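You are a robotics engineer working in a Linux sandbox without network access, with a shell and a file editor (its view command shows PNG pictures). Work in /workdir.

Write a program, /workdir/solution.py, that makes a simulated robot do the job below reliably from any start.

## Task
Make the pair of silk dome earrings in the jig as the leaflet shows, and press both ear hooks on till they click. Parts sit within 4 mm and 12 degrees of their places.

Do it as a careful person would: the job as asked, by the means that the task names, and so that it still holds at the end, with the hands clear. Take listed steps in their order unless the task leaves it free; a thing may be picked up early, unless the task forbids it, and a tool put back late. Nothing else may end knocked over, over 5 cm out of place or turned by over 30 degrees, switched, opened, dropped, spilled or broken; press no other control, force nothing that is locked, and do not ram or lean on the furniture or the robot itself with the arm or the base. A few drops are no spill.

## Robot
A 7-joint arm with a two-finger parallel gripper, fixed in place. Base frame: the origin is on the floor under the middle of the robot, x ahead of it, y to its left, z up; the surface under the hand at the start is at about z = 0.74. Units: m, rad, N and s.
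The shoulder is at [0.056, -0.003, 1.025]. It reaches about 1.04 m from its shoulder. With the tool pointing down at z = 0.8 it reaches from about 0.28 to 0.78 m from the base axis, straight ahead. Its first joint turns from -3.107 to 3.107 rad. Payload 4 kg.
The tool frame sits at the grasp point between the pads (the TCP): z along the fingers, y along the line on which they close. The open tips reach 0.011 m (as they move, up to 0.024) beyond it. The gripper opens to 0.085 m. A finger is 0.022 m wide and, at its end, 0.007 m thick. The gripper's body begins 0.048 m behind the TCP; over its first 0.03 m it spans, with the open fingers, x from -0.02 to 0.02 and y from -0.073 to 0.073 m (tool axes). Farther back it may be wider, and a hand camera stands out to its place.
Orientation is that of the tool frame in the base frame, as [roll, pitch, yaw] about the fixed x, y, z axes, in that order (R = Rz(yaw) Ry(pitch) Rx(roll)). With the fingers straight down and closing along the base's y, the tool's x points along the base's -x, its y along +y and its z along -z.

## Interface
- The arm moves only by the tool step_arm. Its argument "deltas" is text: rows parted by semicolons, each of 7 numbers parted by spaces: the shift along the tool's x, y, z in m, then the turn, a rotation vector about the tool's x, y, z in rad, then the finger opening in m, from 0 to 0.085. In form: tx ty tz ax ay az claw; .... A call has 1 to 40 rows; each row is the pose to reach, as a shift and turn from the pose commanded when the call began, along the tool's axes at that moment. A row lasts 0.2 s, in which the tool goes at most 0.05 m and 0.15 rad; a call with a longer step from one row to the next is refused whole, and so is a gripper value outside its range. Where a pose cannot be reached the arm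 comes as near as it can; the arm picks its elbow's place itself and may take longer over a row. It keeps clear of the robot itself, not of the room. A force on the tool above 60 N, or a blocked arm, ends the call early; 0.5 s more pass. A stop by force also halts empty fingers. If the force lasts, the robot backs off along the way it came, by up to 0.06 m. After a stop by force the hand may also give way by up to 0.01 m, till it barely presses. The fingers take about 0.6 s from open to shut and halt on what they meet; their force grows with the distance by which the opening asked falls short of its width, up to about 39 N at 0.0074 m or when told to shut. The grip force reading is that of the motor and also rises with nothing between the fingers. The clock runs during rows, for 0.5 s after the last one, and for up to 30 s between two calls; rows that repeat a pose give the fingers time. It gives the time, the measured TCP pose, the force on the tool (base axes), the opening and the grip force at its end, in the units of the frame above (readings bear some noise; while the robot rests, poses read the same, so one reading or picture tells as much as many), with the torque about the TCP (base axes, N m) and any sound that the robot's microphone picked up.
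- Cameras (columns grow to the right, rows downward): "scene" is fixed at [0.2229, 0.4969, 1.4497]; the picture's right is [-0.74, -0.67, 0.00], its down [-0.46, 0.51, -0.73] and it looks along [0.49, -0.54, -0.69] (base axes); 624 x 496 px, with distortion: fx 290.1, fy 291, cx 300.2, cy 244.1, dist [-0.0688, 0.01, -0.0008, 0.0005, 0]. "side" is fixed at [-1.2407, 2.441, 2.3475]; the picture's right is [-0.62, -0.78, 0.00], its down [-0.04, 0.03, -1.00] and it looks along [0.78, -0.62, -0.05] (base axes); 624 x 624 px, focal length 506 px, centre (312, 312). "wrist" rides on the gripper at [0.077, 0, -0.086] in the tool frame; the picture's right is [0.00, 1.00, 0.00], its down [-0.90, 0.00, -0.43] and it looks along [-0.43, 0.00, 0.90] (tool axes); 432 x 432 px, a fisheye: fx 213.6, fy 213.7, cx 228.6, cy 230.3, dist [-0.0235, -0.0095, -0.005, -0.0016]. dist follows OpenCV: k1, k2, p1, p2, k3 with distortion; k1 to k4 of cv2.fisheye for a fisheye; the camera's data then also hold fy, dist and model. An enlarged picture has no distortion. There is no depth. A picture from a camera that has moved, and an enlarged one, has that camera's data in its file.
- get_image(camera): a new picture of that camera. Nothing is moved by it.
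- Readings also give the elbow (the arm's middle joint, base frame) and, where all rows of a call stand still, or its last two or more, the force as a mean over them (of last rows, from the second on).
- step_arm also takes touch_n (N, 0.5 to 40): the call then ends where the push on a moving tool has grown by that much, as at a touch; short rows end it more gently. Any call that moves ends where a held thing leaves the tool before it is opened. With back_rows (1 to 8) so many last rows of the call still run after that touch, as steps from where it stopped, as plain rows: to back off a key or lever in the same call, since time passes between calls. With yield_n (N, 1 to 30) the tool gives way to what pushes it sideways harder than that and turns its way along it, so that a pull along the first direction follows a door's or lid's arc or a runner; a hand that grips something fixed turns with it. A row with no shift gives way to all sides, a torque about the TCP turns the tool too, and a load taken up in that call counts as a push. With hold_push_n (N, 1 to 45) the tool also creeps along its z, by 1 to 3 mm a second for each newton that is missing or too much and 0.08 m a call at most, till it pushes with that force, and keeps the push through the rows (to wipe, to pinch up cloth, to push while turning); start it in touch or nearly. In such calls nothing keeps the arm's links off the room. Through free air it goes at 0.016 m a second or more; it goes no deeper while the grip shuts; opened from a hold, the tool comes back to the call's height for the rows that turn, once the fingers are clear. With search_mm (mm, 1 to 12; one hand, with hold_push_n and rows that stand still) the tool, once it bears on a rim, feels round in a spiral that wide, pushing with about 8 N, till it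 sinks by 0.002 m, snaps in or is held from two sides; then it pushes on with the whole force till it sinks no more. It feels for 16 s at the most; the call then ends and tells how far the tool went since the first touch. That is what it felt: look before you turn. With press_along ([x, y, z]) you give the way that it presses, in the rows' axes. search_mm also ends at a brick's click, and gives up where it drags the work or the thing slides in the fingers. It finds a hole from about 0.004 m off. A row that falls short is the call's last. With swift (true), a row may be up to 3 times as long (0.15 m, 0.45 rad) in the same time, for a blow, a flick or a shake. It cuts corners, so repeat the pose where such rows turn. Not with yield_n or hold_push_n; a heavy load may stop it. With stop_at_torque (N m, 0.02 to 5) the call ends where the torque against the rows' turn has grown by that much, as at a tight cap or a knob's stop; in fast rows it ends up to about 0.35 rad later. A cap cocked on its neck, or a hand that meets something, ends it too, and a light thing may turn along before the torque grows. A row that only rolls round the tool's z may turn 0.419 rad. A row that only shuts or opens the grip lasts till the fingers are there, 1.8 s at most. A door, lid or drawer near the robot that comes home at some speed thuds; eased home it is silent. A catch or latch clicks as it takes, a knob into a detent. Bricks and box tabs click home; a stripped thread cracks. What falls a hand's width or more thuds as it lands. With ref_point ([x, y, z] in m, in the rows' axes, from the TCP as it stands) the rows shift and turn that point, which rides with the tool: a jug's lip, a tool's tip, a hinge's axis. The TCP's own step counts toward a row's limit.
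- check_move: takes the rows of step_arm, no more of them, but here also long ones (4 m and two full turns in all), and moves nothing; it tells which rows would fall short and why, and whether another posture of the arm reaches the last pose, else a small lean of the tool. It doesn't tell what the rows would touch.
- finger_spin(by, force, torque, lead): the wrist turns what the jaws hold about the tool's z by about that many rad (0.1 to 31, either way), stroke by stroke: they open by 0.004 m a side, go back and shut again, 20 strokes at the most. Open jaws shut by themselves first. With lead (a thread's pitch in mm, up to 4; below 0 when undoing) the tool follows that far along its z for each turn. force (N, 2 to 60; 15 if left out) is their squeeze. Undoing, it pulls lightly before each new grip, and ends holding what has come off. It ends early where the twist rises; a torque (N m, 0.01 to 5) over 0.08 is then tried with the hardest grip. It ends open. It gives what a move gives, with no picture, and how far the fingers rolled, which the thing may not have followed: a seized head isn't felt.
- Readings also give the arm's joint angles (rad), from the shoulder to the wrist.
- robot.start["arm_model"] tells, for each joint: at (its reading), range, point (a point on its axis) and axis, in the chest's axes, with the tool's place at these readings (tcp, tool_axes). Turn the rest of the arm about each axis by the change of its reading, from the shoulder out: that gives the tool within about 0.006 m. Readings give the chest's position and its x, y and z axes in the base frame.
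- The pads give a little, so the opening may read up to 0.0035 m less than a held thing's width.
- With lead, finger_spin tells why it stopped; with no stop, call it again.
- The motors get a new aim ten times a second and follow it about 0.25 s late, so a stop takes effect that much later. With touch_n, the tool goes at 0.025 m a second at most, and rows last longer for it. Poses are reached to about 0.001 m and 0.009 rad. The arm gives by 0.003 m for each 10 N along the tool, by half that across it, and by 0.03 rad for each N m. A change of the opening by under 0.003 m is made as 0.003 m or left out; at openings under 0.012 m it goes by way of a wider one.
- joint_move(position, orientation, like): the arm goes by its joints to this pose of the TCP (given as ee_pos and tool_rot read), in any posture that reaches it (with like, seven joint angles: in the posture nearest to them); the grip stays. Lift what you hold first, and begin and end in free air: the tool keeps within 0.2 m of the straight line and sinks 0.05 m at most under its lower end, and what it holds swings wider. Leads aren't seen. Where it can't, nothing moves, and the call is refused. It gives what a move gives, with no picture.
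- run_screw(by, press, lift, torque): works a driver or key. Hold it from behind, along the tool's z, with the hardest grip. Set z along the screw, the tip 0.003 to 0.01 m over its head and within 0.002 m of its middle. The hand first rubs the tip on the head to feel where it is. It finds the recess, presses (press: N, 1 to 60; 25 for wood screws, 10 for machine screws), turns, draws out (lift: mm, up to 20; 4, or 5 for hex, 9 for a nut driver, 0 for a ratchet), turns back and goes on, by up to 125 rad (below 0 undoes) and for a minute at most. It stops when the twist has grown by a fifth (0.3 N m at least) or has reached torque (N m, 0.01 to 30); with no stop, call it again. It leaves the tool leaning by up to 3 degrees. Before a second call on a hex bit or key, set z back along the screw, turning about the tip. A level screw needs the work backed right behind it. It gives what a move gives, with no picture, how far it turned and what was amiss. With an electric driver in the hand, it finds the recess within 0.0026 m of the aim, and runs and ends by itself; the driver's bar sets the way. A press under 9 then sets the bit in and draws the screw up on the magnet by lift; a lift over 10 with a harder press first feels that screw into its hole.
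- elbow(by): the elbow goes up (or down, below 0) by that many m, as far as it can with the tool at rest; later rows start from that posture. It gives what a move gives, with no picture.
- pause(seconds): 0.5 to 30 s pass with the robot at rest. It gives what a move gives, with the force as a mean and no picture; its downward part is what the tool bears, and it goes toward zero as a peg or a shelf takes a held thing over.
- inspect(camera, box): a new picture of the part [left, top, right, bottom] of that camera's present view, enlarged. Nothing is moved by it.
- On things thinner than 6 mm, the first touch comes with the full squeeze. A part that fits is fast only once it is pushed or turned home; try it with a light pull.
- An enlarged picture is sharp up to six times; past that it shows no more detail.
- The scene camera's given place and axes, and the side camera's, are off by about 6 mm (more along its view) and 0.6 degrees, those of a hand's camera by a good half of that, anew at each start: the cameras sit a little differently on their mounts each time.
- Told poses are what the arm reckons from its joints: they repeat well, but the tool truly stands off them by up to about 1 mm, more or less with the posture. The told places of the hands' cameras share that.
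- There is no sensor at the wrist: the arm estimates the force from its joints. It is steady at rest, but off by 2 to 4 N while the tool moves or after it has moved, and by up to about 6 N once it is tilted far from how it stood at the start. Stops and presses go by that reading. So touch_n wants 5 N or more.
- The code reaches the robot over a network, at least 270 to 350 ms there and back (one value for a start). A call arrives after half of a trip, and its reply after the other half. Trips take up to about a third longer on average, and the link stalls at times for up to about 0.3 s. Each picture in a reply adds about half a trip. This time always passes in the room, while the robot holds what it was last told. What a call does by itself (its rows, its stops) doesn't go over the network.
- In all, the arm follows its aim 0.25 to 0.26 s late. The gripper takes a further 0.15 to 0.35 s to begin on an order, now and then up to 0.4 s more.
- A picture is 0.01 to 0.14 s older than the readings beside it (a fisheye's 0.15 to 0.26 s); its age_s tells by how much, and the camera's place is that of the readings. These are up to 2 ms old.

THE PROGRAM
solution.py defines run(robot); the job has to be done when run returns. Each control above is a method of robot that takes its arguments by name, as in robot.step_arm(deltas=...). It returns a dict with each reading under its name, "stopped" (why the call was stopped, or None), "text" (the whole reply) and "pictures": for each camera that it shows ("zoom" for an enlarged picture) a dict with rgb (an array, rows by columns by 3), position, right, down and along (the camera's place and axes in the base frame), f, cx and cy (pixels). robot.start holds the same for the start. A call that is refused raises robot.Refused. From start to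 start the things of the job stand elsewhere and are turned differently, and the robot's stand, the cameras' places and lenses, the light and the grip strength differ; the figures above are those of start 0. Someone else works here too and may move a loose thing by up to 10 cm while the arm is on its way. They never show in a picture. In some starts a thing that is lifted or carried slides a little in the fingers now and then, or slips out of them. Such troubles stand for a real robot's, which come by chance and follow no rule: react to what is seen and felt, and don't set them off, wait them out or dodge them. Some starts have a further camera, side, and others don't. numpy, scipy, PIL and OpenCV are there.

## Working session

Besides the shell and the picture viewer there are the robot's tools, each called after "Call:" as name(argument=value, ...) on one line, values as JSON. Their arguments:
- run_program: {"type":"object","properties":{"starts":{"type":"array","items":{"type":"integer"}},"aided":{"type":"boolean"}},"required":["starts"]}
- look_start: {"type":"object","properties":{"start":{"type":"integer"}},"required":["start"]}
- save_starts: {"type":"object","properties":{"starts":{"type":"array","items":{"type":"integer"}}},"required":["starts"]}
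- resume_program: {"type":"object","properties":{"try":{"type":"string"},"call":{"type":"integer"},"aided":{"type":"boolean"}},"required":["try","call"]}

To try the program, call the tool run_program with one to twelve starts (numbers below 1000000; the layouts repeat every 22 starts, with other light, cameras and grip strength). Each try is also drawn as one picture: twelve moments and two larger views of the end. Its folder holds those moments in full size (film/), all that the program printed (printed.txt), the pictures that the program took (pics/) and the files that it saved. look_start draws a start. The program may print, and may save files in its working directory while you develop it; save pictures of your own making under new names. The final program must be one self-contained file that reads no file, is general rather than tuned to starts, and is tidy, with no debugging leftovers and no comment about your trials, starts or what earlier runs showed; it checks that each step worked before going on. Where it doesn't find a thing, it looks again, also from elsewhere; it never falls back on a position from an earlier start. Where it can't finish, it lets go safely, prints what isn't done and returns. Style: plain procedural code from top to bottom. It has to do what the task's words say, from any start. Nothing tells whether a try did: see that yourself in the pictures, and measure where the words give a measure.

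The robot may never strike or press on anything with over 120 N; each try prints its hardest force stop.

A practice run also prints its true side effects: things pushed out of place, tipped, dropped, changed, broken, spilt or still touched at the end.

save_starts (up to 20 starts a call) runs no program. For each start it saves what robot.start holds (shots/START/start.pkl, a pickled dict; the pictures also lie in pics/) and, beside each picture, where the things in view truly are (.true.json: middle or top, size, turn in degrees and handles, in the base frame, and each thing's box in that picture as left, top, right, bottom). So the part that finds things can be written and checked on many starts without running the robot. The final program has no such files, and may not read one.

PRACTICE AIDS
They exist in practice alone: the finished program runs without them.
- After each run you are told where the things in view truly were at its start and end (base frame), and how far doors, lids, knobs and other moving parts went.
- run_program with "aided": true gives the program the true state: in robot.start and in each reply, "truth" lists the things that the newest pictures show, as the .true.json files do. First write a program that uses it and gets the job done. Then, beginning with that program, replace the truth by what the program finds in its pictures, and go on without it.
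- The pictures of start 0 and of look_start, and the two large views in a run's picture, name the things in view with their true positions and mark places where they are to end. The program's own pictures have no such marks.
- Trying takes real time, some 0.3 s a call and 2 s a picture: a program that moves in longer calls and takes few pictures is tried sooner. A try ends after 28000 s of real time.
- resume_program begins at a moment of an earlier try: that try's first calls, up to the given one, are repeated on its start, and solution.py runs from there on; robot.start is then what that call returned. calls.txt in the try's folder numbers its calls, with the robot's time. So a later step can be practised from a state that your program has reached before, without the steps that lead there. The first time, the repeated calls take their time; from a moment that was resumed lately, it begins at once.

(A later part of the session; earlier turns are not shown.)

```bash
cd /workdir && ls && ls dev dev/src && wc -l dev/src/*.py && cat dev/src/10_head.py dev/src/15_parts.py dev/src/20_arm.py
```

```text
dev
pics
runs
shots
solution.py
start0
dev:
_built.py
base0.py
base1.py
calib_all.py
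collect.py
load.py
mont.py
mount.pkl
profile.py
src
t_rec.py
vis0.py

dev/src:
10_head.py
15_parts.py
20_arm.py
30_camera.py
40_vision.py
50_table.py
60_find.py
70_handle.py
80_build.py
   76 dev/src/10_head.py
  108 dev/src/15_parts.py
  184 dev/src/20_arm.py
  110 dev/src/30_camera.py
  251 dev/src/40_vision.py
  221 dev/src/50_table.py
  138 dev/src/60_find.py
  176 dev/src/70_handle.py
  300 dev/src/80_build.py
 1564 total
"""Makes the pair of silk dome earrings: pins, domes, spacers, beads and ear hooks, in that order.

Everything is found with the wrist camera. Parts are located by fitting their outlines to pairs of
enlarged pictures, grasps and paths are checked against a simple model of hand and table, and every
step is looked at before the next one begins.
"""
from types import SimpleNamespace

import cv2
import numpy as np
from scipy import ndimage
from scipy.optimize import least_squares
from scipy.spatial.transform import Rotation

MM = 0.001
UP = np.array([0.0, 0.0, 1.0])

S = SimpleNamespace()  # what is known of the robot and the table; filled in by run()


class Setback(Exception):
    """A step did not work out and has to be tried again."""


# ---------------------------------------------------------------- geometry

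def unit(v):
    return np.asarray(v, float) / max(np.linalg.norm(v), 1e-12)


def turn(vector):
    return Rotation.from_rotvec(vector).as_matrix()


def turn_vector(R):
    return Rotation.from_matrix(R).as_rotvec()


def about_z(angle):
    c, s = np.cos(angle), np.sin(angle)
    return np.array([[c, -s, 0], [s, c, 0], [0, 0, 1]])


def about_y(angle):
    c, s = np.cos(angle), np.sin(angle)
    return np.array([[c, 0, s], [0, 1, 0], [-s, 0, c]])


def wrap(angle):
    return (angle + np.pi) % (2 * np.pi) - np.pi


def heading(v):
    return np.arctan2(v[1], v[0])


def angle_between(a, b):
    return np.arctan2(np.linalg.norm(np.cross(a, b)), np.dot(a, b))


def shortest_turn(a, b):
    """Rotation vector that takes direction a to direction b."""
    axis = np.cross(a, b)
    if np.linalg.norm(axis) < 1e-9:
        axis = np.cross(a, [0.6, 0.8, 0.1])
    return unit(axis) * angle_between(a, b)


def flat_distance(a, b):
    return np.hypot(a[0] - b[0], a[1] - b[1])


def hand(side, tilt=0.0, roll=0.0):
    """Tool orientation with the camera towards heading `side`; a positive tilt lifts the camera."""
    return about_z(side) @ about_y(-tilt) @ turn([roll, 0, 0]) @ np.diag([1.0, -1.0, -1.0])


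# ---------------------------------------------------------------- the things
# A part's frame has its origin in the middle of the foot and z along the pin. Profiles are in mm.

def rings(*profile):
    """Points on a body of revolution, from (height, radius) pairs."""
    angles = np.linspace(0, 2 * np.pi, 32, endpoint=False)
    return MM * np.array([(r * np.cos(a), r * np.sin(a), h) for h, r in profile for a in angles])


def balls(points, radius):
    """Spheres (x, y, z, radius) round the points."""
    return np.c_[points, np.full(len(points), radius * MM)]


def on_axis(*heights):
    return MM * np.outer(heights, UP)


def block(half_x, half_y, *heights):
    return MM * np.array([(x, y, z) for x in (-half_x, half_x) for y in (-half_y, half_y) for z in heights])


def shaft(bottom):
    return rings((bottom, 1.15), (61.5, 1.15), (64, 0.1))


BOARD_HALF = np.array([0.12, 0.26])
BOARD_THICKNESS = 11 * MM
LEAFLET_LEAN = np.radians(27)
JIG_HALF = MM * np.array([75, 32, 11.5])
HOLES = MM * np.array([(-40, 0, 23), (40, 0, 23)])
HOLE_DEPTH = 11 * MM
HOOK_WIRE = MM * np.array([(0, 0, h) for h in (16, 17.5, 19, 20.5, 22)]
                          + [(4.6 - 4.6 * np.cos(a), 0, 23.6 + 4.6 * np.sin(a)) for a in np.linspace(0, np.pi, 7)]
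                          + [(9.2, 0, h) for h in (22, 20.5, 19, 17.5)])
DOME_ARC = np.linspace(0.08, 1.5, 9)



def grip(height, width, depth, squeeze):
    """Where a thing is held, its width there, how far the tips reach past that, and the opening to ask for."""
    return SimpleNamespace(height=height * MM, width=width * MM, depth=depth * MM, squeeze=squeeze * MM)


# For each kind: its height, the height of its thickest piece, its seat above the pin's foot, its grip,
# its outlines by colour, its gold wire if it has one, and spheres that fill it.
KINDS = {
    "jig": SimpleNamespace(
        colour="light", height=23 * MM, middle=11.5 * MM, seat=None, grip=grip(7, 64, 5, 0), wire=None,
        outlines=[("light", [block(70, 27.2, 23)]), ("light", [block(70, 27.2, 13.5, 23)]),
                  ("dark", [block(74.8, 31.5, 1, 13.5)]), ("dark", [rings((0, 4.3)) + hole for hole in HOLES])],
        spheres=balls(np.vstack([block(x, y, 6, 17) for x in (14, 41, 69) for y in (9, 26)]), 6)),
    "pin": SimpleNamespace(
        colour="gold", height=64 * MM, middle=24 * MM, seat=0.0, grip=grip(26, 8.2, 7, 0), wire=None,
        outlines=[("gold", [rings((16.5, 3), (29.7, 4)), shaft(29.7)])],
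        spheres=np.vstack([balls(on_axis(4.4, 11, 19, 26), 4.4), balls(on_axis(34, 41, 48, 55, 62.5), 1.5)])),
    "dome": SimpleNamespace(
        colour="teal", height=20.3 * MM, middle=9 * MM, seat=13 * MM, grip=grip(5, 36, 3.6, 29), wire=rings((18.1, 8.6)),
        outlines=[("teal", [rings(*zip(3 + 17.3 * np.sin(DOME_ARC), 17.75 * np.cos(DOME_ARC)))])],
        spheres=np.vstack([balls(on_axis(10.2), 10.2), balls(rings((11, 6.5))[2::4], 7.3), balls(rings((6, 12))[::4], 6)])),
    "spacer": SimpleNamespace(
        colour="gold", height=8 * MM, middle=4 * MM, seat=33 * MM, grip=grip(4, 13.7, 2.7, 6), wire=None,
        outlines=[("studded", [rings((0, 5.3), (3, 6.4), (5.5, 6.4), (8, 6.1))])],
        spheres=balls(rings((4, 3))[::4], 4)),
    "bead": SimpleNamespace(
        colour="blue", height=14 * MM, middle=7 * MM, seat=41 * MM, grip=grip(7, 16.5, 5.5, 11), wire=None,
        outlines=[("blue", [rings((0, 5), (1.2, 7), (3.5, 8), (7, 8.4), (10.5, 8), (12.8, 7), (14, 5))])],
        spheres=balls(rings((7, 1.4))[::4], 7)),
    "hook": SimpleNamespace(
        colour="gold", height=29 * MM, middle=6.5 * MM, seat=55 * MM, grip=grip(6.2, 13, 4.5, 0), wire=HOOK_WIRE,
        outlines=[("gold", [rings((0, 4.9), (1.5, 6.25), (10.6, 6.25), (13.5, 3))])],
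        spheres=np.vstack([balls(on_axis(6.3), 6.3), balls(HOOK_WIRE[1::2], 0.6)])),
}
ORDER = ("pin", "dome", "spacer", "bead", "hook")
REVERSIBLE = ("spacer", "bead")
FINGER_GAP = 9 * MM


def pose(kind, c, R):
    return SimpleNamespace(kind=kind, c=c, R=R)


def placed(points, part):
    return points @ part.R.T + part.c


def with_axis(axis):
    """A frame whose z is the axis and whose y is level."""
    return about_z(heading(axis)) @ about_y(angle_between(axis, UP))


def reversed_part(part):
    return pose(part.kind, placed(KINDS[part.kind].height * UP, part), part.R @ about_y(np.pi))


def moved(part, change, pivot):
    """The part shifted by change[:3] and turned by change[3:] about the point of its axis at height `pivot`."""
    R = turn(change[3:]) @ part.R
    return pose(part.kind, part.c + change[:3] + pivot * (part.R[:, 2] - R[:, 2]), R)


def in_tool(part, p, R):
    return pose(part.kind, R.T @ (part.c - p), R.T @ part.R)


def in_room(held):
    return pose(held.kind, S.p + S.R @ held.c, S.R @ held.R)

# ---------------------------------------------------------------- the arm and what it must not touch

def measure_arm(start):
    """Shoulder and link lengths, from the arm model."""
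    model = start["arm_model"]
    points = np.array(model["point"])
    S.shoulder = np.array(start["chest position"]) + [points[0, 0], points[0, 1], points[1, 2]]
    S.upper_arm = np.linalg.norm(points[3] - points[1])
    S.forearm = np.linalg.norm(points[5] - points[3])
    S.hand_length = np.linalg.norm(np.array(model["tcp"]) - points[5])


def wrist_reach(p, R):
    return p - S.hand_length * R[:, 2] - S.shoulder


def joints_for(p, R):
    """Joint angles of the elbow-up posture that comes nearest to a tool pose."""
    w, a, b = wrist_reach(p, R), S.upper_arm, S.forearm
    elbow = np.arccos(np.clip((w @ w - a * a - b * b) / (2 * a * b), -1, 1))
    lift = np.arctan2(np.hypot(w[0], w[1]), w[2]) - np.arctan2(b * np.sin(elbow), a + b * np.cos(elbow))
    M = (about_z(heading(w)) @ about_y(lift + elbow)).T @ R @ about_z(np.pi)
    return np.array([heading(w), lift, 0.0, elbow, -np.arctan2(M[1, 2], M[0, 2]),
                     np.arccos(np.clip(M[2, 2], -1, 1)), -np.arctan2(M[2, 1], -M[2, 0])])


def reachable(p, R, slack=0.0):
    """Whether the pose is well inside the arm's range; slack from 0 to 1 gives up the reserve."""
    q = joints_for(p, R)
    reach = np.linalg.norm(wrist_reach(p, R))
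    return (0.29 - 0.02 * slack < reach < S.upper_arm + S.forearm - 0.022 + 0.012 * slack
            and abs(q[4]) < 1.7 + 0.5 * slack and 0.3 - 0.15 * slack < q[5] < 1.92 + 0.08 * slack
            and abs(q[6]) < 2.8 + 0.15 * slack)


def tip_reach(opening):
    """How far the finger tips lie beyond the TCP; they swing on an arc."""
    return np.sqrt(0.0571 ** 2 - (opening / 2 - 0.0049) ** 2) - 0.0330


def grid(xs, ys, zs, radius):
    return [(x, y, z, radius) for x in xs for y in ys for z in zs]


def hand_spheres(opening):
    """The hand as spheres (x, y, z, radius) in the tool frame."""
    tip, half, spheres = tip_reach(opening), opening / 2, []
    for s in (1, -1):
        pad = s * (half + np.array([0, 0.0035, 0.007]))
        spheres += grid(np.linspace(-0.011, 0.011, 7), pad, [tip], 0)
        spheres += grid([-0.011, 0, 0.011], pad[::2], tip - np.array([0.004, 0.008, 0.014, 0.022]), 0)
        spheres += grid([-0.007, 0.007], [s * (half + 0.009)], tip - np.array([0.014, 0.024]), 0.006)
        spheres += grid([0], [s * (half + 0.014)], [tip - 0.04], 0.016)
        spheres += grid([0], [s * (0.04 + 0.3 * half)], [-0.045, -0.07], 0.02)
    spheres += grid([0], [0], [-0.09, -0.12], 0.043) + grid([0], [0], [-0.16, -0.21, -0.26, -0.31], 0.05)
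    spheres += grid([0.082], [0], [-0.097], 0.022) + grid([0.058], [-0.028, 0, 0.028], [-0.16], 0.026)
    spheres += grid([-0.047], [-0.015, 0.015], [-0.095, -0.115], 0.017)
    return np.array(spheres)


def solid(centre, half=(0, 0, 0), R=np.eye(3), radius=0.0):
    """An obstacle: a box with rounded edges."""
    return np.r_[centre, half, R.ravel(), radius]


def distances(points, solids):
    """Distance of every point from every solid."""
    solids = np.asarray(solids)
    axes = solids[:, 6:15].reshape(-1, 3, 3)
    q = np.abs((points[None] - solids[:, None, :3]) @ axes) - solids[:, None, 3:6]
    return np.linalg.norm(np.maximum(q, 0), axis=2) + np.minimum(q.max(axis=2), 0) - solids[:, 15:]


def clearance(p, R, spheres, solids):
    return (distances(spheres[:, :3] @ R.T + p, solids) - spheres[:, 3]).min()


def moving_spheres():
    """The hand together with what it holds."""
    spheres = hand_spheres(S.width)
    if S.held is not None:
        load = KINDS[S.held.kind].spheres
        spheres = np.vstack([spheres, np.c_[load[:, :3] @ S.held.R.T + S.held.c, load[:, 3]]])
    return spheres


# ---------------------------------------------------------------- moving

def note(reply):
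    S.p = np.array(reply["ee_pos"], float)
    S.R = Rotation.from_euler("xyz", reply["tool_rot"]).as_matrix()
    S.width = reply["grip_width"]
    return reply


def lean_and_side(R):
    lean = shortest_turn(-UP, R[:, 2])
    return lean, heading(turn(-lean) @ R[:, 0])


def wrist_swing(p0, R0, p1, R1):
    """The turn about the vertical between two poses that keeps the last joint inside its range."""
    q = joints_for(p1, R1) - joints_for(p0, R0)
    return q[0] + q[6] + wrap(lean_and_side(R1)[1] - lean_and_side(R0)[1] - q[0] - q[6])


def line(p0, R0, p1, R1, step):
    """Poses on the straight way to a goal, at most `step` apart."""
    (lean0, side0), (lean1, _) = lean_and_side(R0), lean_and_side(R1)
    swing = wrist_swing(p0, R0, p1, R1)
    count = max(np.linalg.norm(p1 - p0) / step, (abs(swing) + np.linalg.norm(lean1 - lean0)) / 0.14, 1)
    return [(p0 + f * (p1 - p0), turn(lean0 + f * (lean1 - lean0)) @ hand(side0 + f * swing))
            for f in np.linspace(0, 1, int(np.ceil(count)) + 1)[1:]]


def glide(p=None, R=None, step=0.04, rest=0, **options):
    """Moves straight to a pose and returns the last reply."""
    p0, R0 = S.p, S.R
    poses = line(p0, R0, p0 if p is None else p, R0 if R is None else R, step)
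    poses += poses[-1:] * rest
    for first in range(0, len(poses), 40):
        batch = poses[first:first + 40]
        rows = [np.r_[R0.T @ (a - p0), turn_vector(R0.T @ b), S.opening] for a, b in batch]
        text = "; ".join(" ".join(f"{v:.5f}" for v in row) for row in rows)
        reply = note(S.robot.step_arm(deltas=text, **options))
        p0, R0 = batch[-1]
        if reply["stopped"]:
            break
    return reply


def set_fingers(opening):
    S.opening = float(np.clip(opening, 0, 0.085))
    return glide(rest=2)


def swing_to(p, R):
    """Goes to a pose in free air by the joints, into the elbow-up posture."""
    note(S.robot.joint_move(position=p.tolist(), orientation=Rotation.from_matrix(R).as_euler("xyz").tolist(),
                            like=joints_for(p, R).tolist()))


def within_reach(p, R):
    """The point, drawn towards the robot or pushed away from it until the arm reaches it."""
    for _ in range(40):
        w = wrist_reach(p, R)
        if 0.31 < np.linalg.norm(w) < S.upper_arm + S.forearm - 0.025:
            break
        p = p + 0.005 * unit([w[0], w[1], 0]) * (1 if np.linalg.norm(w) < 0.5 else -1)
    return p


def routes(p0, R0, p1, R1):
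    """Ways to a pose as lists of waypoints, the most direct first."""
    yield [(p1, R1)]
    low = max(p0[2], p1[2])
    for z in (low, low + 0.025, low + 0.06, low + 0.11):
        rise = (within_reach(np.r_[p0[:2], z], R0), R0)
        over = (within_reach(np.r_[p1[:2], z], R1), R1)
        yield [rise, over, (p1, R1)]
        hub = np.array([0.5, (p0[1] + p1[1]) / 4, max(z, S.table_z + 0.17)])
        yield [rise, (hub, hand(lean_and_side(R0)[1] + wrist_swing(p0, R0, p1, R1) / 2)), over, (p1, R1)]


def travel(p, R, rest=0):
    """Goes to a pose by the most direct way that is free."""
    spheres, solids = moving_spheres(), obstacles()
    margin = min(0.012, clearance(S.p, S.R, spheres, solids) - 0.002, clearance(p, R, spheres, solids) - 0.002)
    for route in routes(S.p, S.R, p, R):
        poses = [pose for a, b in zip([(S.p, S.R)] + route, route) for pose in line(*a, *b, 0.008)]
        if all(reachable(*pose, slack=1) and clearance(*pose, spheres, solids) > margin for pose in poses[1:]):
            break
    else:
        raise Setback("there is no free way")
    for index, (goal, orientation) in enumerate(route):
        last = index == len(route) - 1
        if not last and np.linalg.norm(goal - S.p) < 0.002 and np.allclose(orientation, S.R, atol=0.02):
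            continue
        reply = glide(goal, orientation, 0.045 if S.held is None else 0.03, rest if last else 0)
        check_hold(reply)
        if reply["stopped"] or np.linalg.norm(S.p - goal) > 0.01:
            raise Setback("the arm did not arrive")
```

```bash
cd /workdir && cat dev/src/30_camera.py dev/src/40_vision.py
```

```text
# ---------------------------------------------------------------- taking pictures

def camera_axes(picture):
    axes = np.column_stack([picture["right"], picture["down"], picture["along"]])
    return Rotation.from_matrix(axes).as_matrix()


def measure_camera(start):
    """The wrist camera's lens and its told place on the hand."""
    picture = start["pictures"]["wrist"]
    S.lens = picture
    S.mount_p = S.R.T @ (np.array(picture["position"]) - S.p)
    S.mount_R = S.R.T @ camera_axes(picture)
    S.mount_error = np.zeros(6)


def camera_pose(view, error=None):
    """Place and axes of the camera for a view, corrected for the error of its mount."""
    error = S.mount_error if error is None else error
    axes = view.R @ S.mount_R
    return view.p + view.R @ S.mount_p + axes @ error[:3], axes @ turn(error[3:])


def project(view, points, error=None):
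    position, axes = camera_pose(view, error)
    q = (np.atleast_2d(points) - position) @ axes
    lens = view.lens
    if lens.get("model") != "fisheye":
        return q[:, :2] / q[:, 2:] * lens["f"] + [lens["cx"], lens["cy"]]
    radius = np.maximum(np.hypot(q[:, 0], q[:, 1]), 1e-9)
    angle = np.arctan2(radius, q[:, 2])
    bent = angle * np.polyval(list(lens["dist"])[::-1] + [1], angle ** 2)
    return q[:, :2] * (bent / radius)[:, None] * [lens["f"], lens["fy"]] + [lens["cx"], lens["cy"]]


def ray(view, pixel):
    """Origin and direction of the line of sight through a pixel of an enlarged view."""
    position, axes = camera_pose(view)
    lens = view.lens
    return position, unit(axes @ [pixel[0] - lens["cx"], pixel[1] - lens["cy"], lens["f"]])


def pixels_per_metre(view, point):
    position, axes = camera_pose(view)
    return view.lens["f"] / ((point - position) @ axes[:, 2])


def as_view(picture):
    """A picture with the tool pose it was taken from, which is also the newest known pose."""
    S.R = camera_axes(picture) @ S.mount_R.T
    S.p = np.array(picture["position"]) - S.R @ S.mount_p
    return SimpleNamespace(lens=picture, rgb=picture["rgb"].astype(np.float32), p=S.p, R=S.R,
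                           width=S.width, maps={})


def wide_view():
    if S.width < 0.08:
        set_fingers(0.085)
    return as_view(S.robot.get_image(camera="wrist")["pictures"]["wrist"])


def close_view(target, radius):
    """An enlarged picture of what lies within `radius` of a point."""
    here = SimpleNamespace(lens=S.lens, p=S.p, R=S.R)
    half = np.clip(1.05 * S.lens["f"] * radius / np.linalg.norm(target - camera_pose(here)[0]), 36, 130)
    size = np.array(S.lens["rgb"].shape[1::-1])
    centre = np.clip(project(here, target)[0], half, size - half)
    box = [int(v) for v in np.r_[centre - half, centre + half]]
    return as_view(S.robot.inspect(camera="wrist", box=box)["pictures"]["zoom"])


def viewpoints(target, R, distance, slant):
    """Two free tool positions from which the target is seen past the fingers, or None."""
    spheres, solids, found = moving_spheres(), obstacles(), []
    for side in (slant, -slant):
        sight = R @ unit([-0.9 * slant, side, 1])
        for d in np.arange(distance, distance + 0.11, 0.012):
            p = target - d * sight - R @ S.mount_p
            if reachable(p, R) and clearance(p, R, spheres, solids) > 0.016:
                found.append(p)
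                break
        else:
            return None
    return sorted(found, key=lambda p: np.linalg.norm(p - S.p))


def effort(p, R):
    """How much the hand has to turn to get to a pose."""
    return abs(wrist_swing(S.p, S.R, p, R)) + angle_between(S.R[:, 2], R[:, 2])


def handy_orientations(target, side):
    """Orientations to look from, the nearest to an upright hand at a heading first."""
    options = [(abs(offset) + 5 * tilt, hand(side + offset, tilt))
               for offset in np.radians(np.arange(-180, 180, 30)) for tilt in (0, 0.3, 0.55)]
    return [R for cost, R in sorted(options, key=lambda o: o[0] + 0.6 * abs(joints_for(target, o[1])[6]))]


def stereo_views(target, radius, distance=0.17, slant=0.4, orientations=None, aside=0.0):
    """Two enlarged pictures of a point from different sides; `aside` turns the hand from its present heading."""
    for R in orientations or handy_orientations(target, lean_and_side(S.R)[1] + aside):
        places = viewpoints(target, R, distance, slant)
        if places:
            views = []
            for p in places:
                travel(p, R, rest=3)
                views.append(close_view(target, radius))
            return views
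    raise Setback("there is no place to look from")

# ---------------------------------------------------------------- colours and outlines

ANY_WAY = np.diag([0.02, 0.02, 0.02, 1, 1, 1])


def tints(rgb):
    """Red over green and green over blue, on a log scale, and both zero on the board's grey mat."""
    level = np.log(rgb + 8)
    return level[..., 0] - level[..., 1] - S.cast[0], level[..., 1] - level[..., 2] - S.cast[1]


def colour_maps(rgb):
    """For each colour of the job, a map that goes from 0 outside to 1 inside."""
    smooth = cv2.GaussianBlur(rgb, (0, 0), 0.8)
    red, green = tints(smooth)
    bright = smooth > np.maximum(0.95 * smooth.max(axis=(0, 1)), 190)
    red = np.where(bright[..., 0], np.maximum(red, 0.1), red)
    maps = {"gold": np.minimum((green - red) / 0.5, (red + 0.35) / 0.2),
            "teal": np.minimum(-red / 0.7, (green + 0.55) / 0.2),
            "blue": -green / 0.7,
            "brown": red / 0.2}
    maps = {name: np.clip(values, 0, 1).astype(np.float32) for name, values in maps.items()}
    maps["light"] = np.log(smooth[..., 0] + 8) / 0.5
    maps["dark"] = -maps["light"]
    # A burnt-out patch that is bordered by gold is a glint on gold.
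    glints, count = ndimage.label(bright[..., 1])
    borders = (cv2.dilate(glints.astype(np.float32), disc(3)).astype(int) * (glints == 0)).ravel()
    beside = cv2.dilate(maps["gold"], disc(11)).ravel() > 0.5
    share = np.bincount(borders, beside, count + 1) / (np.bincount(borders, None, count + 1) + 4)
    share[0] = 0
    maps["gold"][cv2.dilate(share[glints], disc(3)) > 0.4] = 1
    return maps


def colour_map(view, colour):
    if not view.maps:
        view.maps.update(colour_maps(view.rgb))
    if colour == "studded" and colour not in view.maps:  # gold, with the gaps that stones leave in it closed
        view.maps[colour] = cv2.morphologyEx(np.uint8(255 * view.maps["gold"]), cv2.MORPH_CLOSE, disc(61)) / np.float32(255)
    return view.maps[colour]


def sample(image, pixels):
    pixels = pixels.astype(np.float32)
    return cv2.remap(image, pixels[..., 0], pixels[..., 1], cv2.INTER_LINEAR)


def disc(diameter):
    return cv2.getStructuringElement(cv2.MORPH_ELLIPSE, (int(diameter) // 2 * 2 + 1,) * 2)


def outline(view, pieces, part):
    """Points (in the part's frame) on the outline of convex pieces, and the outward normals in the picture."""
    hulls, points, normals, owner = [], [], [], []
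    for index, piece in enumerate(pieces):
        pixels = project(view, placed(piece, part))
        loop = cv2.convexHull(pixels.astype(np.float32), returnPoints=False)[:, 0]
        loop = np.r_[loop, loop[0]]
        sides = np.diff(pixels[loop], axis=0)
        along = np.r_[0, np.cumsum(np.linalg.norm(sides, axis=1))]
        at = np.arange(0.5, along[-1], max(4.0, along[-1] / 120))
        tangents = sides[np.searchsorted(along, at) - 1]
        points.append(np.column_stack([np.interp(at, along, piece[loop, k]) for k in range(3)]))
        normals.append(tangents[:, ::-1] * [1, -1] / np.linalg.norm(tangents, axis=1)[:, None])
        owner.append(np.full(len(at), index))
        hulls.append(pixels[loop].astype(np.float32))
    points, normals, owner = np.vstack(points), np.vstack(normals), np.concatenate(owner)
    free = [all(cv2.pointPolygonTest(hull, tuple(pixel), True) < -1 for k, hull in enumerate(hulls) if k != own)
            for pixel, own in zip(project(view, placed(points, part)), owner)]
    return points[free], normals[free]


def centre_line(view, wire, part):
    """The points of a wire and its normals in the picture."""
    tangents = np.gradient(project(view, placed(wire, part)), axis=0)
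    return wire, tangents[:, ::-1] * [1, -1] / np.maximum(np.linalg.norm(tangents, axis=1), 1e-6)[:, None]


def seek(view, image, points, normals, part, reach, thin):
    """Looks along each normal for the nearest edge, or for the middle of a thin line."""
    pixels = project(view, placed(points, part))
    seen = np.all((pixels > 3) & (pixels < np.array(image.shape[::-1]) - 4), axis=1)
    points, normals, pixels = points[seen], normals[seen], pixels[seen]
    if not seen.any():
        return SimpleNamespace(view=view, points=points, normals=normals, pixels=pixels, shift=np.zeros(0), count=0)
    scale = pixels_per_metre(view, part.c)
    offsets = np.arange(-int(reach * scale) - 2, int(reach * scale) + 3, 1.0)

    def at(more):
        return sample(image, pixels[:, None] + (offsets + more)[:, None] * normals[:, None])

    flank = 1.2 * MM * scale
    response = (at(-1) + at(0) + at(1)) / 3 - np.maximum(at(-flank), at(flank)) if thin else at(-1.5) - at(1.5)
    weighted = np.tanh(response) * np.exp(-(offsets / offsets[-1]) ** 2)
    best = np.argmax(weighted[:, 1:-1], axis=1) + 1
    before, peak, after = (response[np.arange(len(best)), best + k] for k in (-1, 0, 1))
    shift = offsets[best] + np.clip((after - before) / np.maximum(2 * (2 * peak - before - after), 1e-3), -1, 1)
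    ok = peak > 0.2
    masked = thin & (np.maximum(at(-flank), at(flank))[:, len(offsets) // 2] > 0.6)
    return SimpleNamespace(view=view, points=points[ok], normals=normals[ok], count=np.sum(ok | ~masked), shift=shift[ok] / scale,
                           pixels=(pixels + shift[:, None] * normals)[ok])


def edges(views, shape, part, reach):
    """What the pictures show near the outline of a shape at the part's pose."""
    found = []
    for view in views:
        for colour, pieces in shape.outlines:
            found.append(seek(view, colour_map(view, colour), *outline(view, pieces, part), part, reach, False))
        if shape.wire is not None:
            found.append(seek(view, colour_map(view, "gold"), *centre_line(view, shape.wire, part), part, reach, True))
    return found


def misses(found, part, error=None):
    """Distances, in pixels, between found edges and the outline at a pose."""
    return np.concatenate([np.sum((project(e.view, placed(e.points, part), error) - e.pixels) * e.normals, axis=1)
                           for e in found])


def fit(views, part, shape=None, reach=3 * MM, ways=ANY_WAY):
    """Fits a part's pose to pictures. Each row of `ways` is a shift and turn by which it may well be off.

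    The result's `match` is the share of its outline that the pictures confirm.
    """
    shape = shape or KINDS[part.kind]
    amounts, ways = np.zeros(len(ways)), np.array(ways)
    for width in (reach, reach, max(reach / 2, MM), 1.2 * MM, 0.8 * MM):
        found = edges(views, shape, moved(part, amounts @ ways, shape.middle), width)
        if sum(len(e.points) for e in found) < 10:
            break
        soft = max(1.0, 0.25 * width * pixels_per_metre(views[0], part.c))

        def residuals(x):
            off = misses(found, moved(part, x @ ways, shape.middle)) / soft
            return np.r_[soft * np.sign(off) * np.sqrt(np.log1p(off ** 2)), 3 * x]

        amounts = least_squares(residuals, amounts, x_scale=0.1, max_nfev=8).x
    result = moved(part, amounts @ ways, shape.middle)
    found = edges(views, shape, result, 0.8 * MM)
    result.match = sum(np.exp(-(e.shift / (0.5 * MM)) ** 2).sum() for e in found) / max(sum(e.count for e in found), 1)
    return result


def silhouette(view, part, grow):
    """The pixels that a part covers, with a border."""
    shape, mask = KINDS[part.kind], np.zeros(view.rgb.shape[:2], np.uint8)
    for piece in shape.outlines[0][1]:
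        cv2.fillConvexPoly(mask, cv2.convexHull(project(view, placed(piece, part)).round().astype(np.int32)), 1)
    if shape.wire is not None:
        cv2.polylines(mask, [project(view, placed(shape.wire, part)).round().astype(np.int32)], False, 1, 3)
    return cv2.dilate(mask, disc(2 * grow * pixels_per_metre(view, part.c))) > 0


def explained(views, part):
    """The share of its colour, close round a part, that the part accounts for."""
    shares = []
    for view in views:
        colour = colour_map(view, KINDS[part.kind].colour)
        shares.append(colour[silhouette(view, part, 0.6 * MM)].sum() / (colour[silhouette(view, part, 3 * MM)].sum() + 1))
    return np.mean(shares)


def filled(views, part):
    """The share of a part's silhouette that has its colour."""
    return np.mean([colour_map(view, KINDS[part.kind].colour)[silhouette(view, part, 0)].sum()
                    / (silhouette(view, part, 0).sum() + 1) for view in views])


def crossing(rays):
    """The point nearest to several lines of sight."""
    flats = [np.eye(3) - np.outer(d, d) for _, d in rays]
    return np.linalg.solve(sum(flats), sum(F @ origin for F, (origin, _) in zip(flats, rays)))


def core(view, colour, near, within):
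    """The middle pixel of the thickest patch of a colour near a point, or None."""
    scale = pixels_per_metre(view, near)
    mask = cv2.morphologyEx((colour_map(view, colour) > 0.5).astype(np.uint8), cv2.MORPH_CLOSE, disc(2.5 * MM * scale))
    depth = cv2.distanceTransform(ndimage.binary_fill_holes(mask).astype(np.uint8), cv2.DIST_L2, 5) / scale
    peaks = np.argwhere((depth == ndimage.maximum_filter(depth, int(14 * MM * scale))) & (depth > 2.2 * MM))[:, ::-1]
    gaps = np.linalg.norm(peaks - project(view, near), axis=1)
    if not len(peaks) or gaps.min() > within * scale:
        return None
    column, row = peaks[np.argmin(gaps)]
    patches = ndimage.label(depth > 0.8 * depth[row, column])[0]
    return np.argwhere(patches == patches[row, column]).mean(axis=0)[::-1]


def wire_guesses(views, kind, middle):
    """Orientations of a pin or a hook at which its thin piece falls on something thin and gold."""
    marks = HOOK_WIRE if kind == "hook" else on_axis(*range(34, 64, 3))
    headings = np.linspace(0, 2 * np.pi, 36, endpoint=False)
    axes = [about_z(a) @ about_y(lean) for lean in np.radians(np.arange(0, 121, 8)) for a in headings]
    options = np.array([R @ about_z(a) for R in axes for a in headings[::2 if kind == "hook" else 36]])
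    points = (middle + (marks - KINDS[kind].middle * UP) @ options.transpose(0, 2, 1)).reshape(-1, 3)
    score = 0
    for view in views:
        scale = pixels_per_metre(view, middle)
        thin = cv2.morphologyEx(colour_map(view, "gold"), cv2.MORPH_TOPHAT, disc(5 * MM * scale))
        thin = cv2.GaussianBlur(cv2.dilate(thin, disc(1.5 * MM * scale)), (0, 0), MM * scale)
        score = score + sample(thin, project(view, points).reshape(len(options), -1, 2)).mean(axis=1)
    return options[np.argsort(-score)[[0, 3, 12]]]


def fit_kind(views, kind, middle):
    """The best pose of a kind of part whose thickest piece is at a point."""
    def best(orientations, ways):
        return max((fit(views, pose(kind, middle - KINDS[kind].middle * R[:, 2], R), ways=ways) for R in orientations),
                   key=lambda part: part.match)

    if kind in ("pin", "hook"):
        return best(wire_guesses(views, kind, middle), ANY_WAY)
    headings = np.radians([0, 45, 90, 135])
    if kind == "dome":
        return best([np.eye(3), about_y(np.pi)] + [about_z(2 * a) @ about_y(lean) for a in headings for lean in (0.6, 2.3)], ANY_WAY)
    # A round part most likely stands or lies flat; a leaning pose has to fit clearly better.
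    standing = best([np.eye(3)], ANY_WAY[:3])
    lying = best([about_z(a) @ about_y(np.pi / 2) for a in headings], ANY_WAY[[0, 1, 2, 5]])
    flat = standing if standing.match > lying.match - 0.02 else lying
    leaning = best([flat.R] + [about_z(2 * a) @ about_y(0.7) for a in headings], ANY_WAY)
    return leaning if leaning.match > flat.match + 0.1 else flat


def recognise(views, colour, near, within=0.025):
    """The part of a colour that two pictures show near a point, or None."""
    cores = [core(view, colour, near, within) for view in views]
    if any(pixel is None for pixel in cores):
        return None
    middle = crossing([ray(view, pixel) for view, pixel in zip(views, cores)])
    tries = [fit_kind(views, kind, middle) for kind in ORDER if KINDS[kind].colour == colour]
    return max(tries, key=lambda part: part.match * explained(views, part) ** 2
               - 0.04 * min(abs(height_above_ground(part)) / MM, 4))


def solve_mount(pairs, pins):
    """Finds the error of the camera's mount from pairs of pictures of one pin; returns the misfit left."""
    shape = KINDS["pin"]
    pin = pose("pin", np.mean([own.c for own in pins], axis=0), pins[0].R)
    pins = [pose("pin", own.c, turn(shortest_turn(pin.R[:, 2], own.R[:, 2])) @ pin.R) for own in pins]
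    for _ in range(3):
        found = [e for views, own in zip(pairs, pins) for e in edges(views, shape, own, 1.5 * MM)]

        def residuals(x):
            return np.r_[misses(found, moved(pin, x[:6], 0), x[6:]), x[3:6] @ pin.R[:, 2], x[6:9] / 0.002, x[9:] / 0.003]

        x = least_squares(residuals, np.r_[np.zeros(6), S.mount_error], loss="soft_l1", x_scale=([MM] * 3 + [0.01] * 3) * 2).x
        pin, S.mount_error = moved(pin, x[:6], 0), x[6:]
        pins = [pin] * len(pairs)
    return max(np.linalg.norm(placed(0.04 * UP, fit(views, pin)) - placed(0.04 * UP, pin)) for views in pairs)
```

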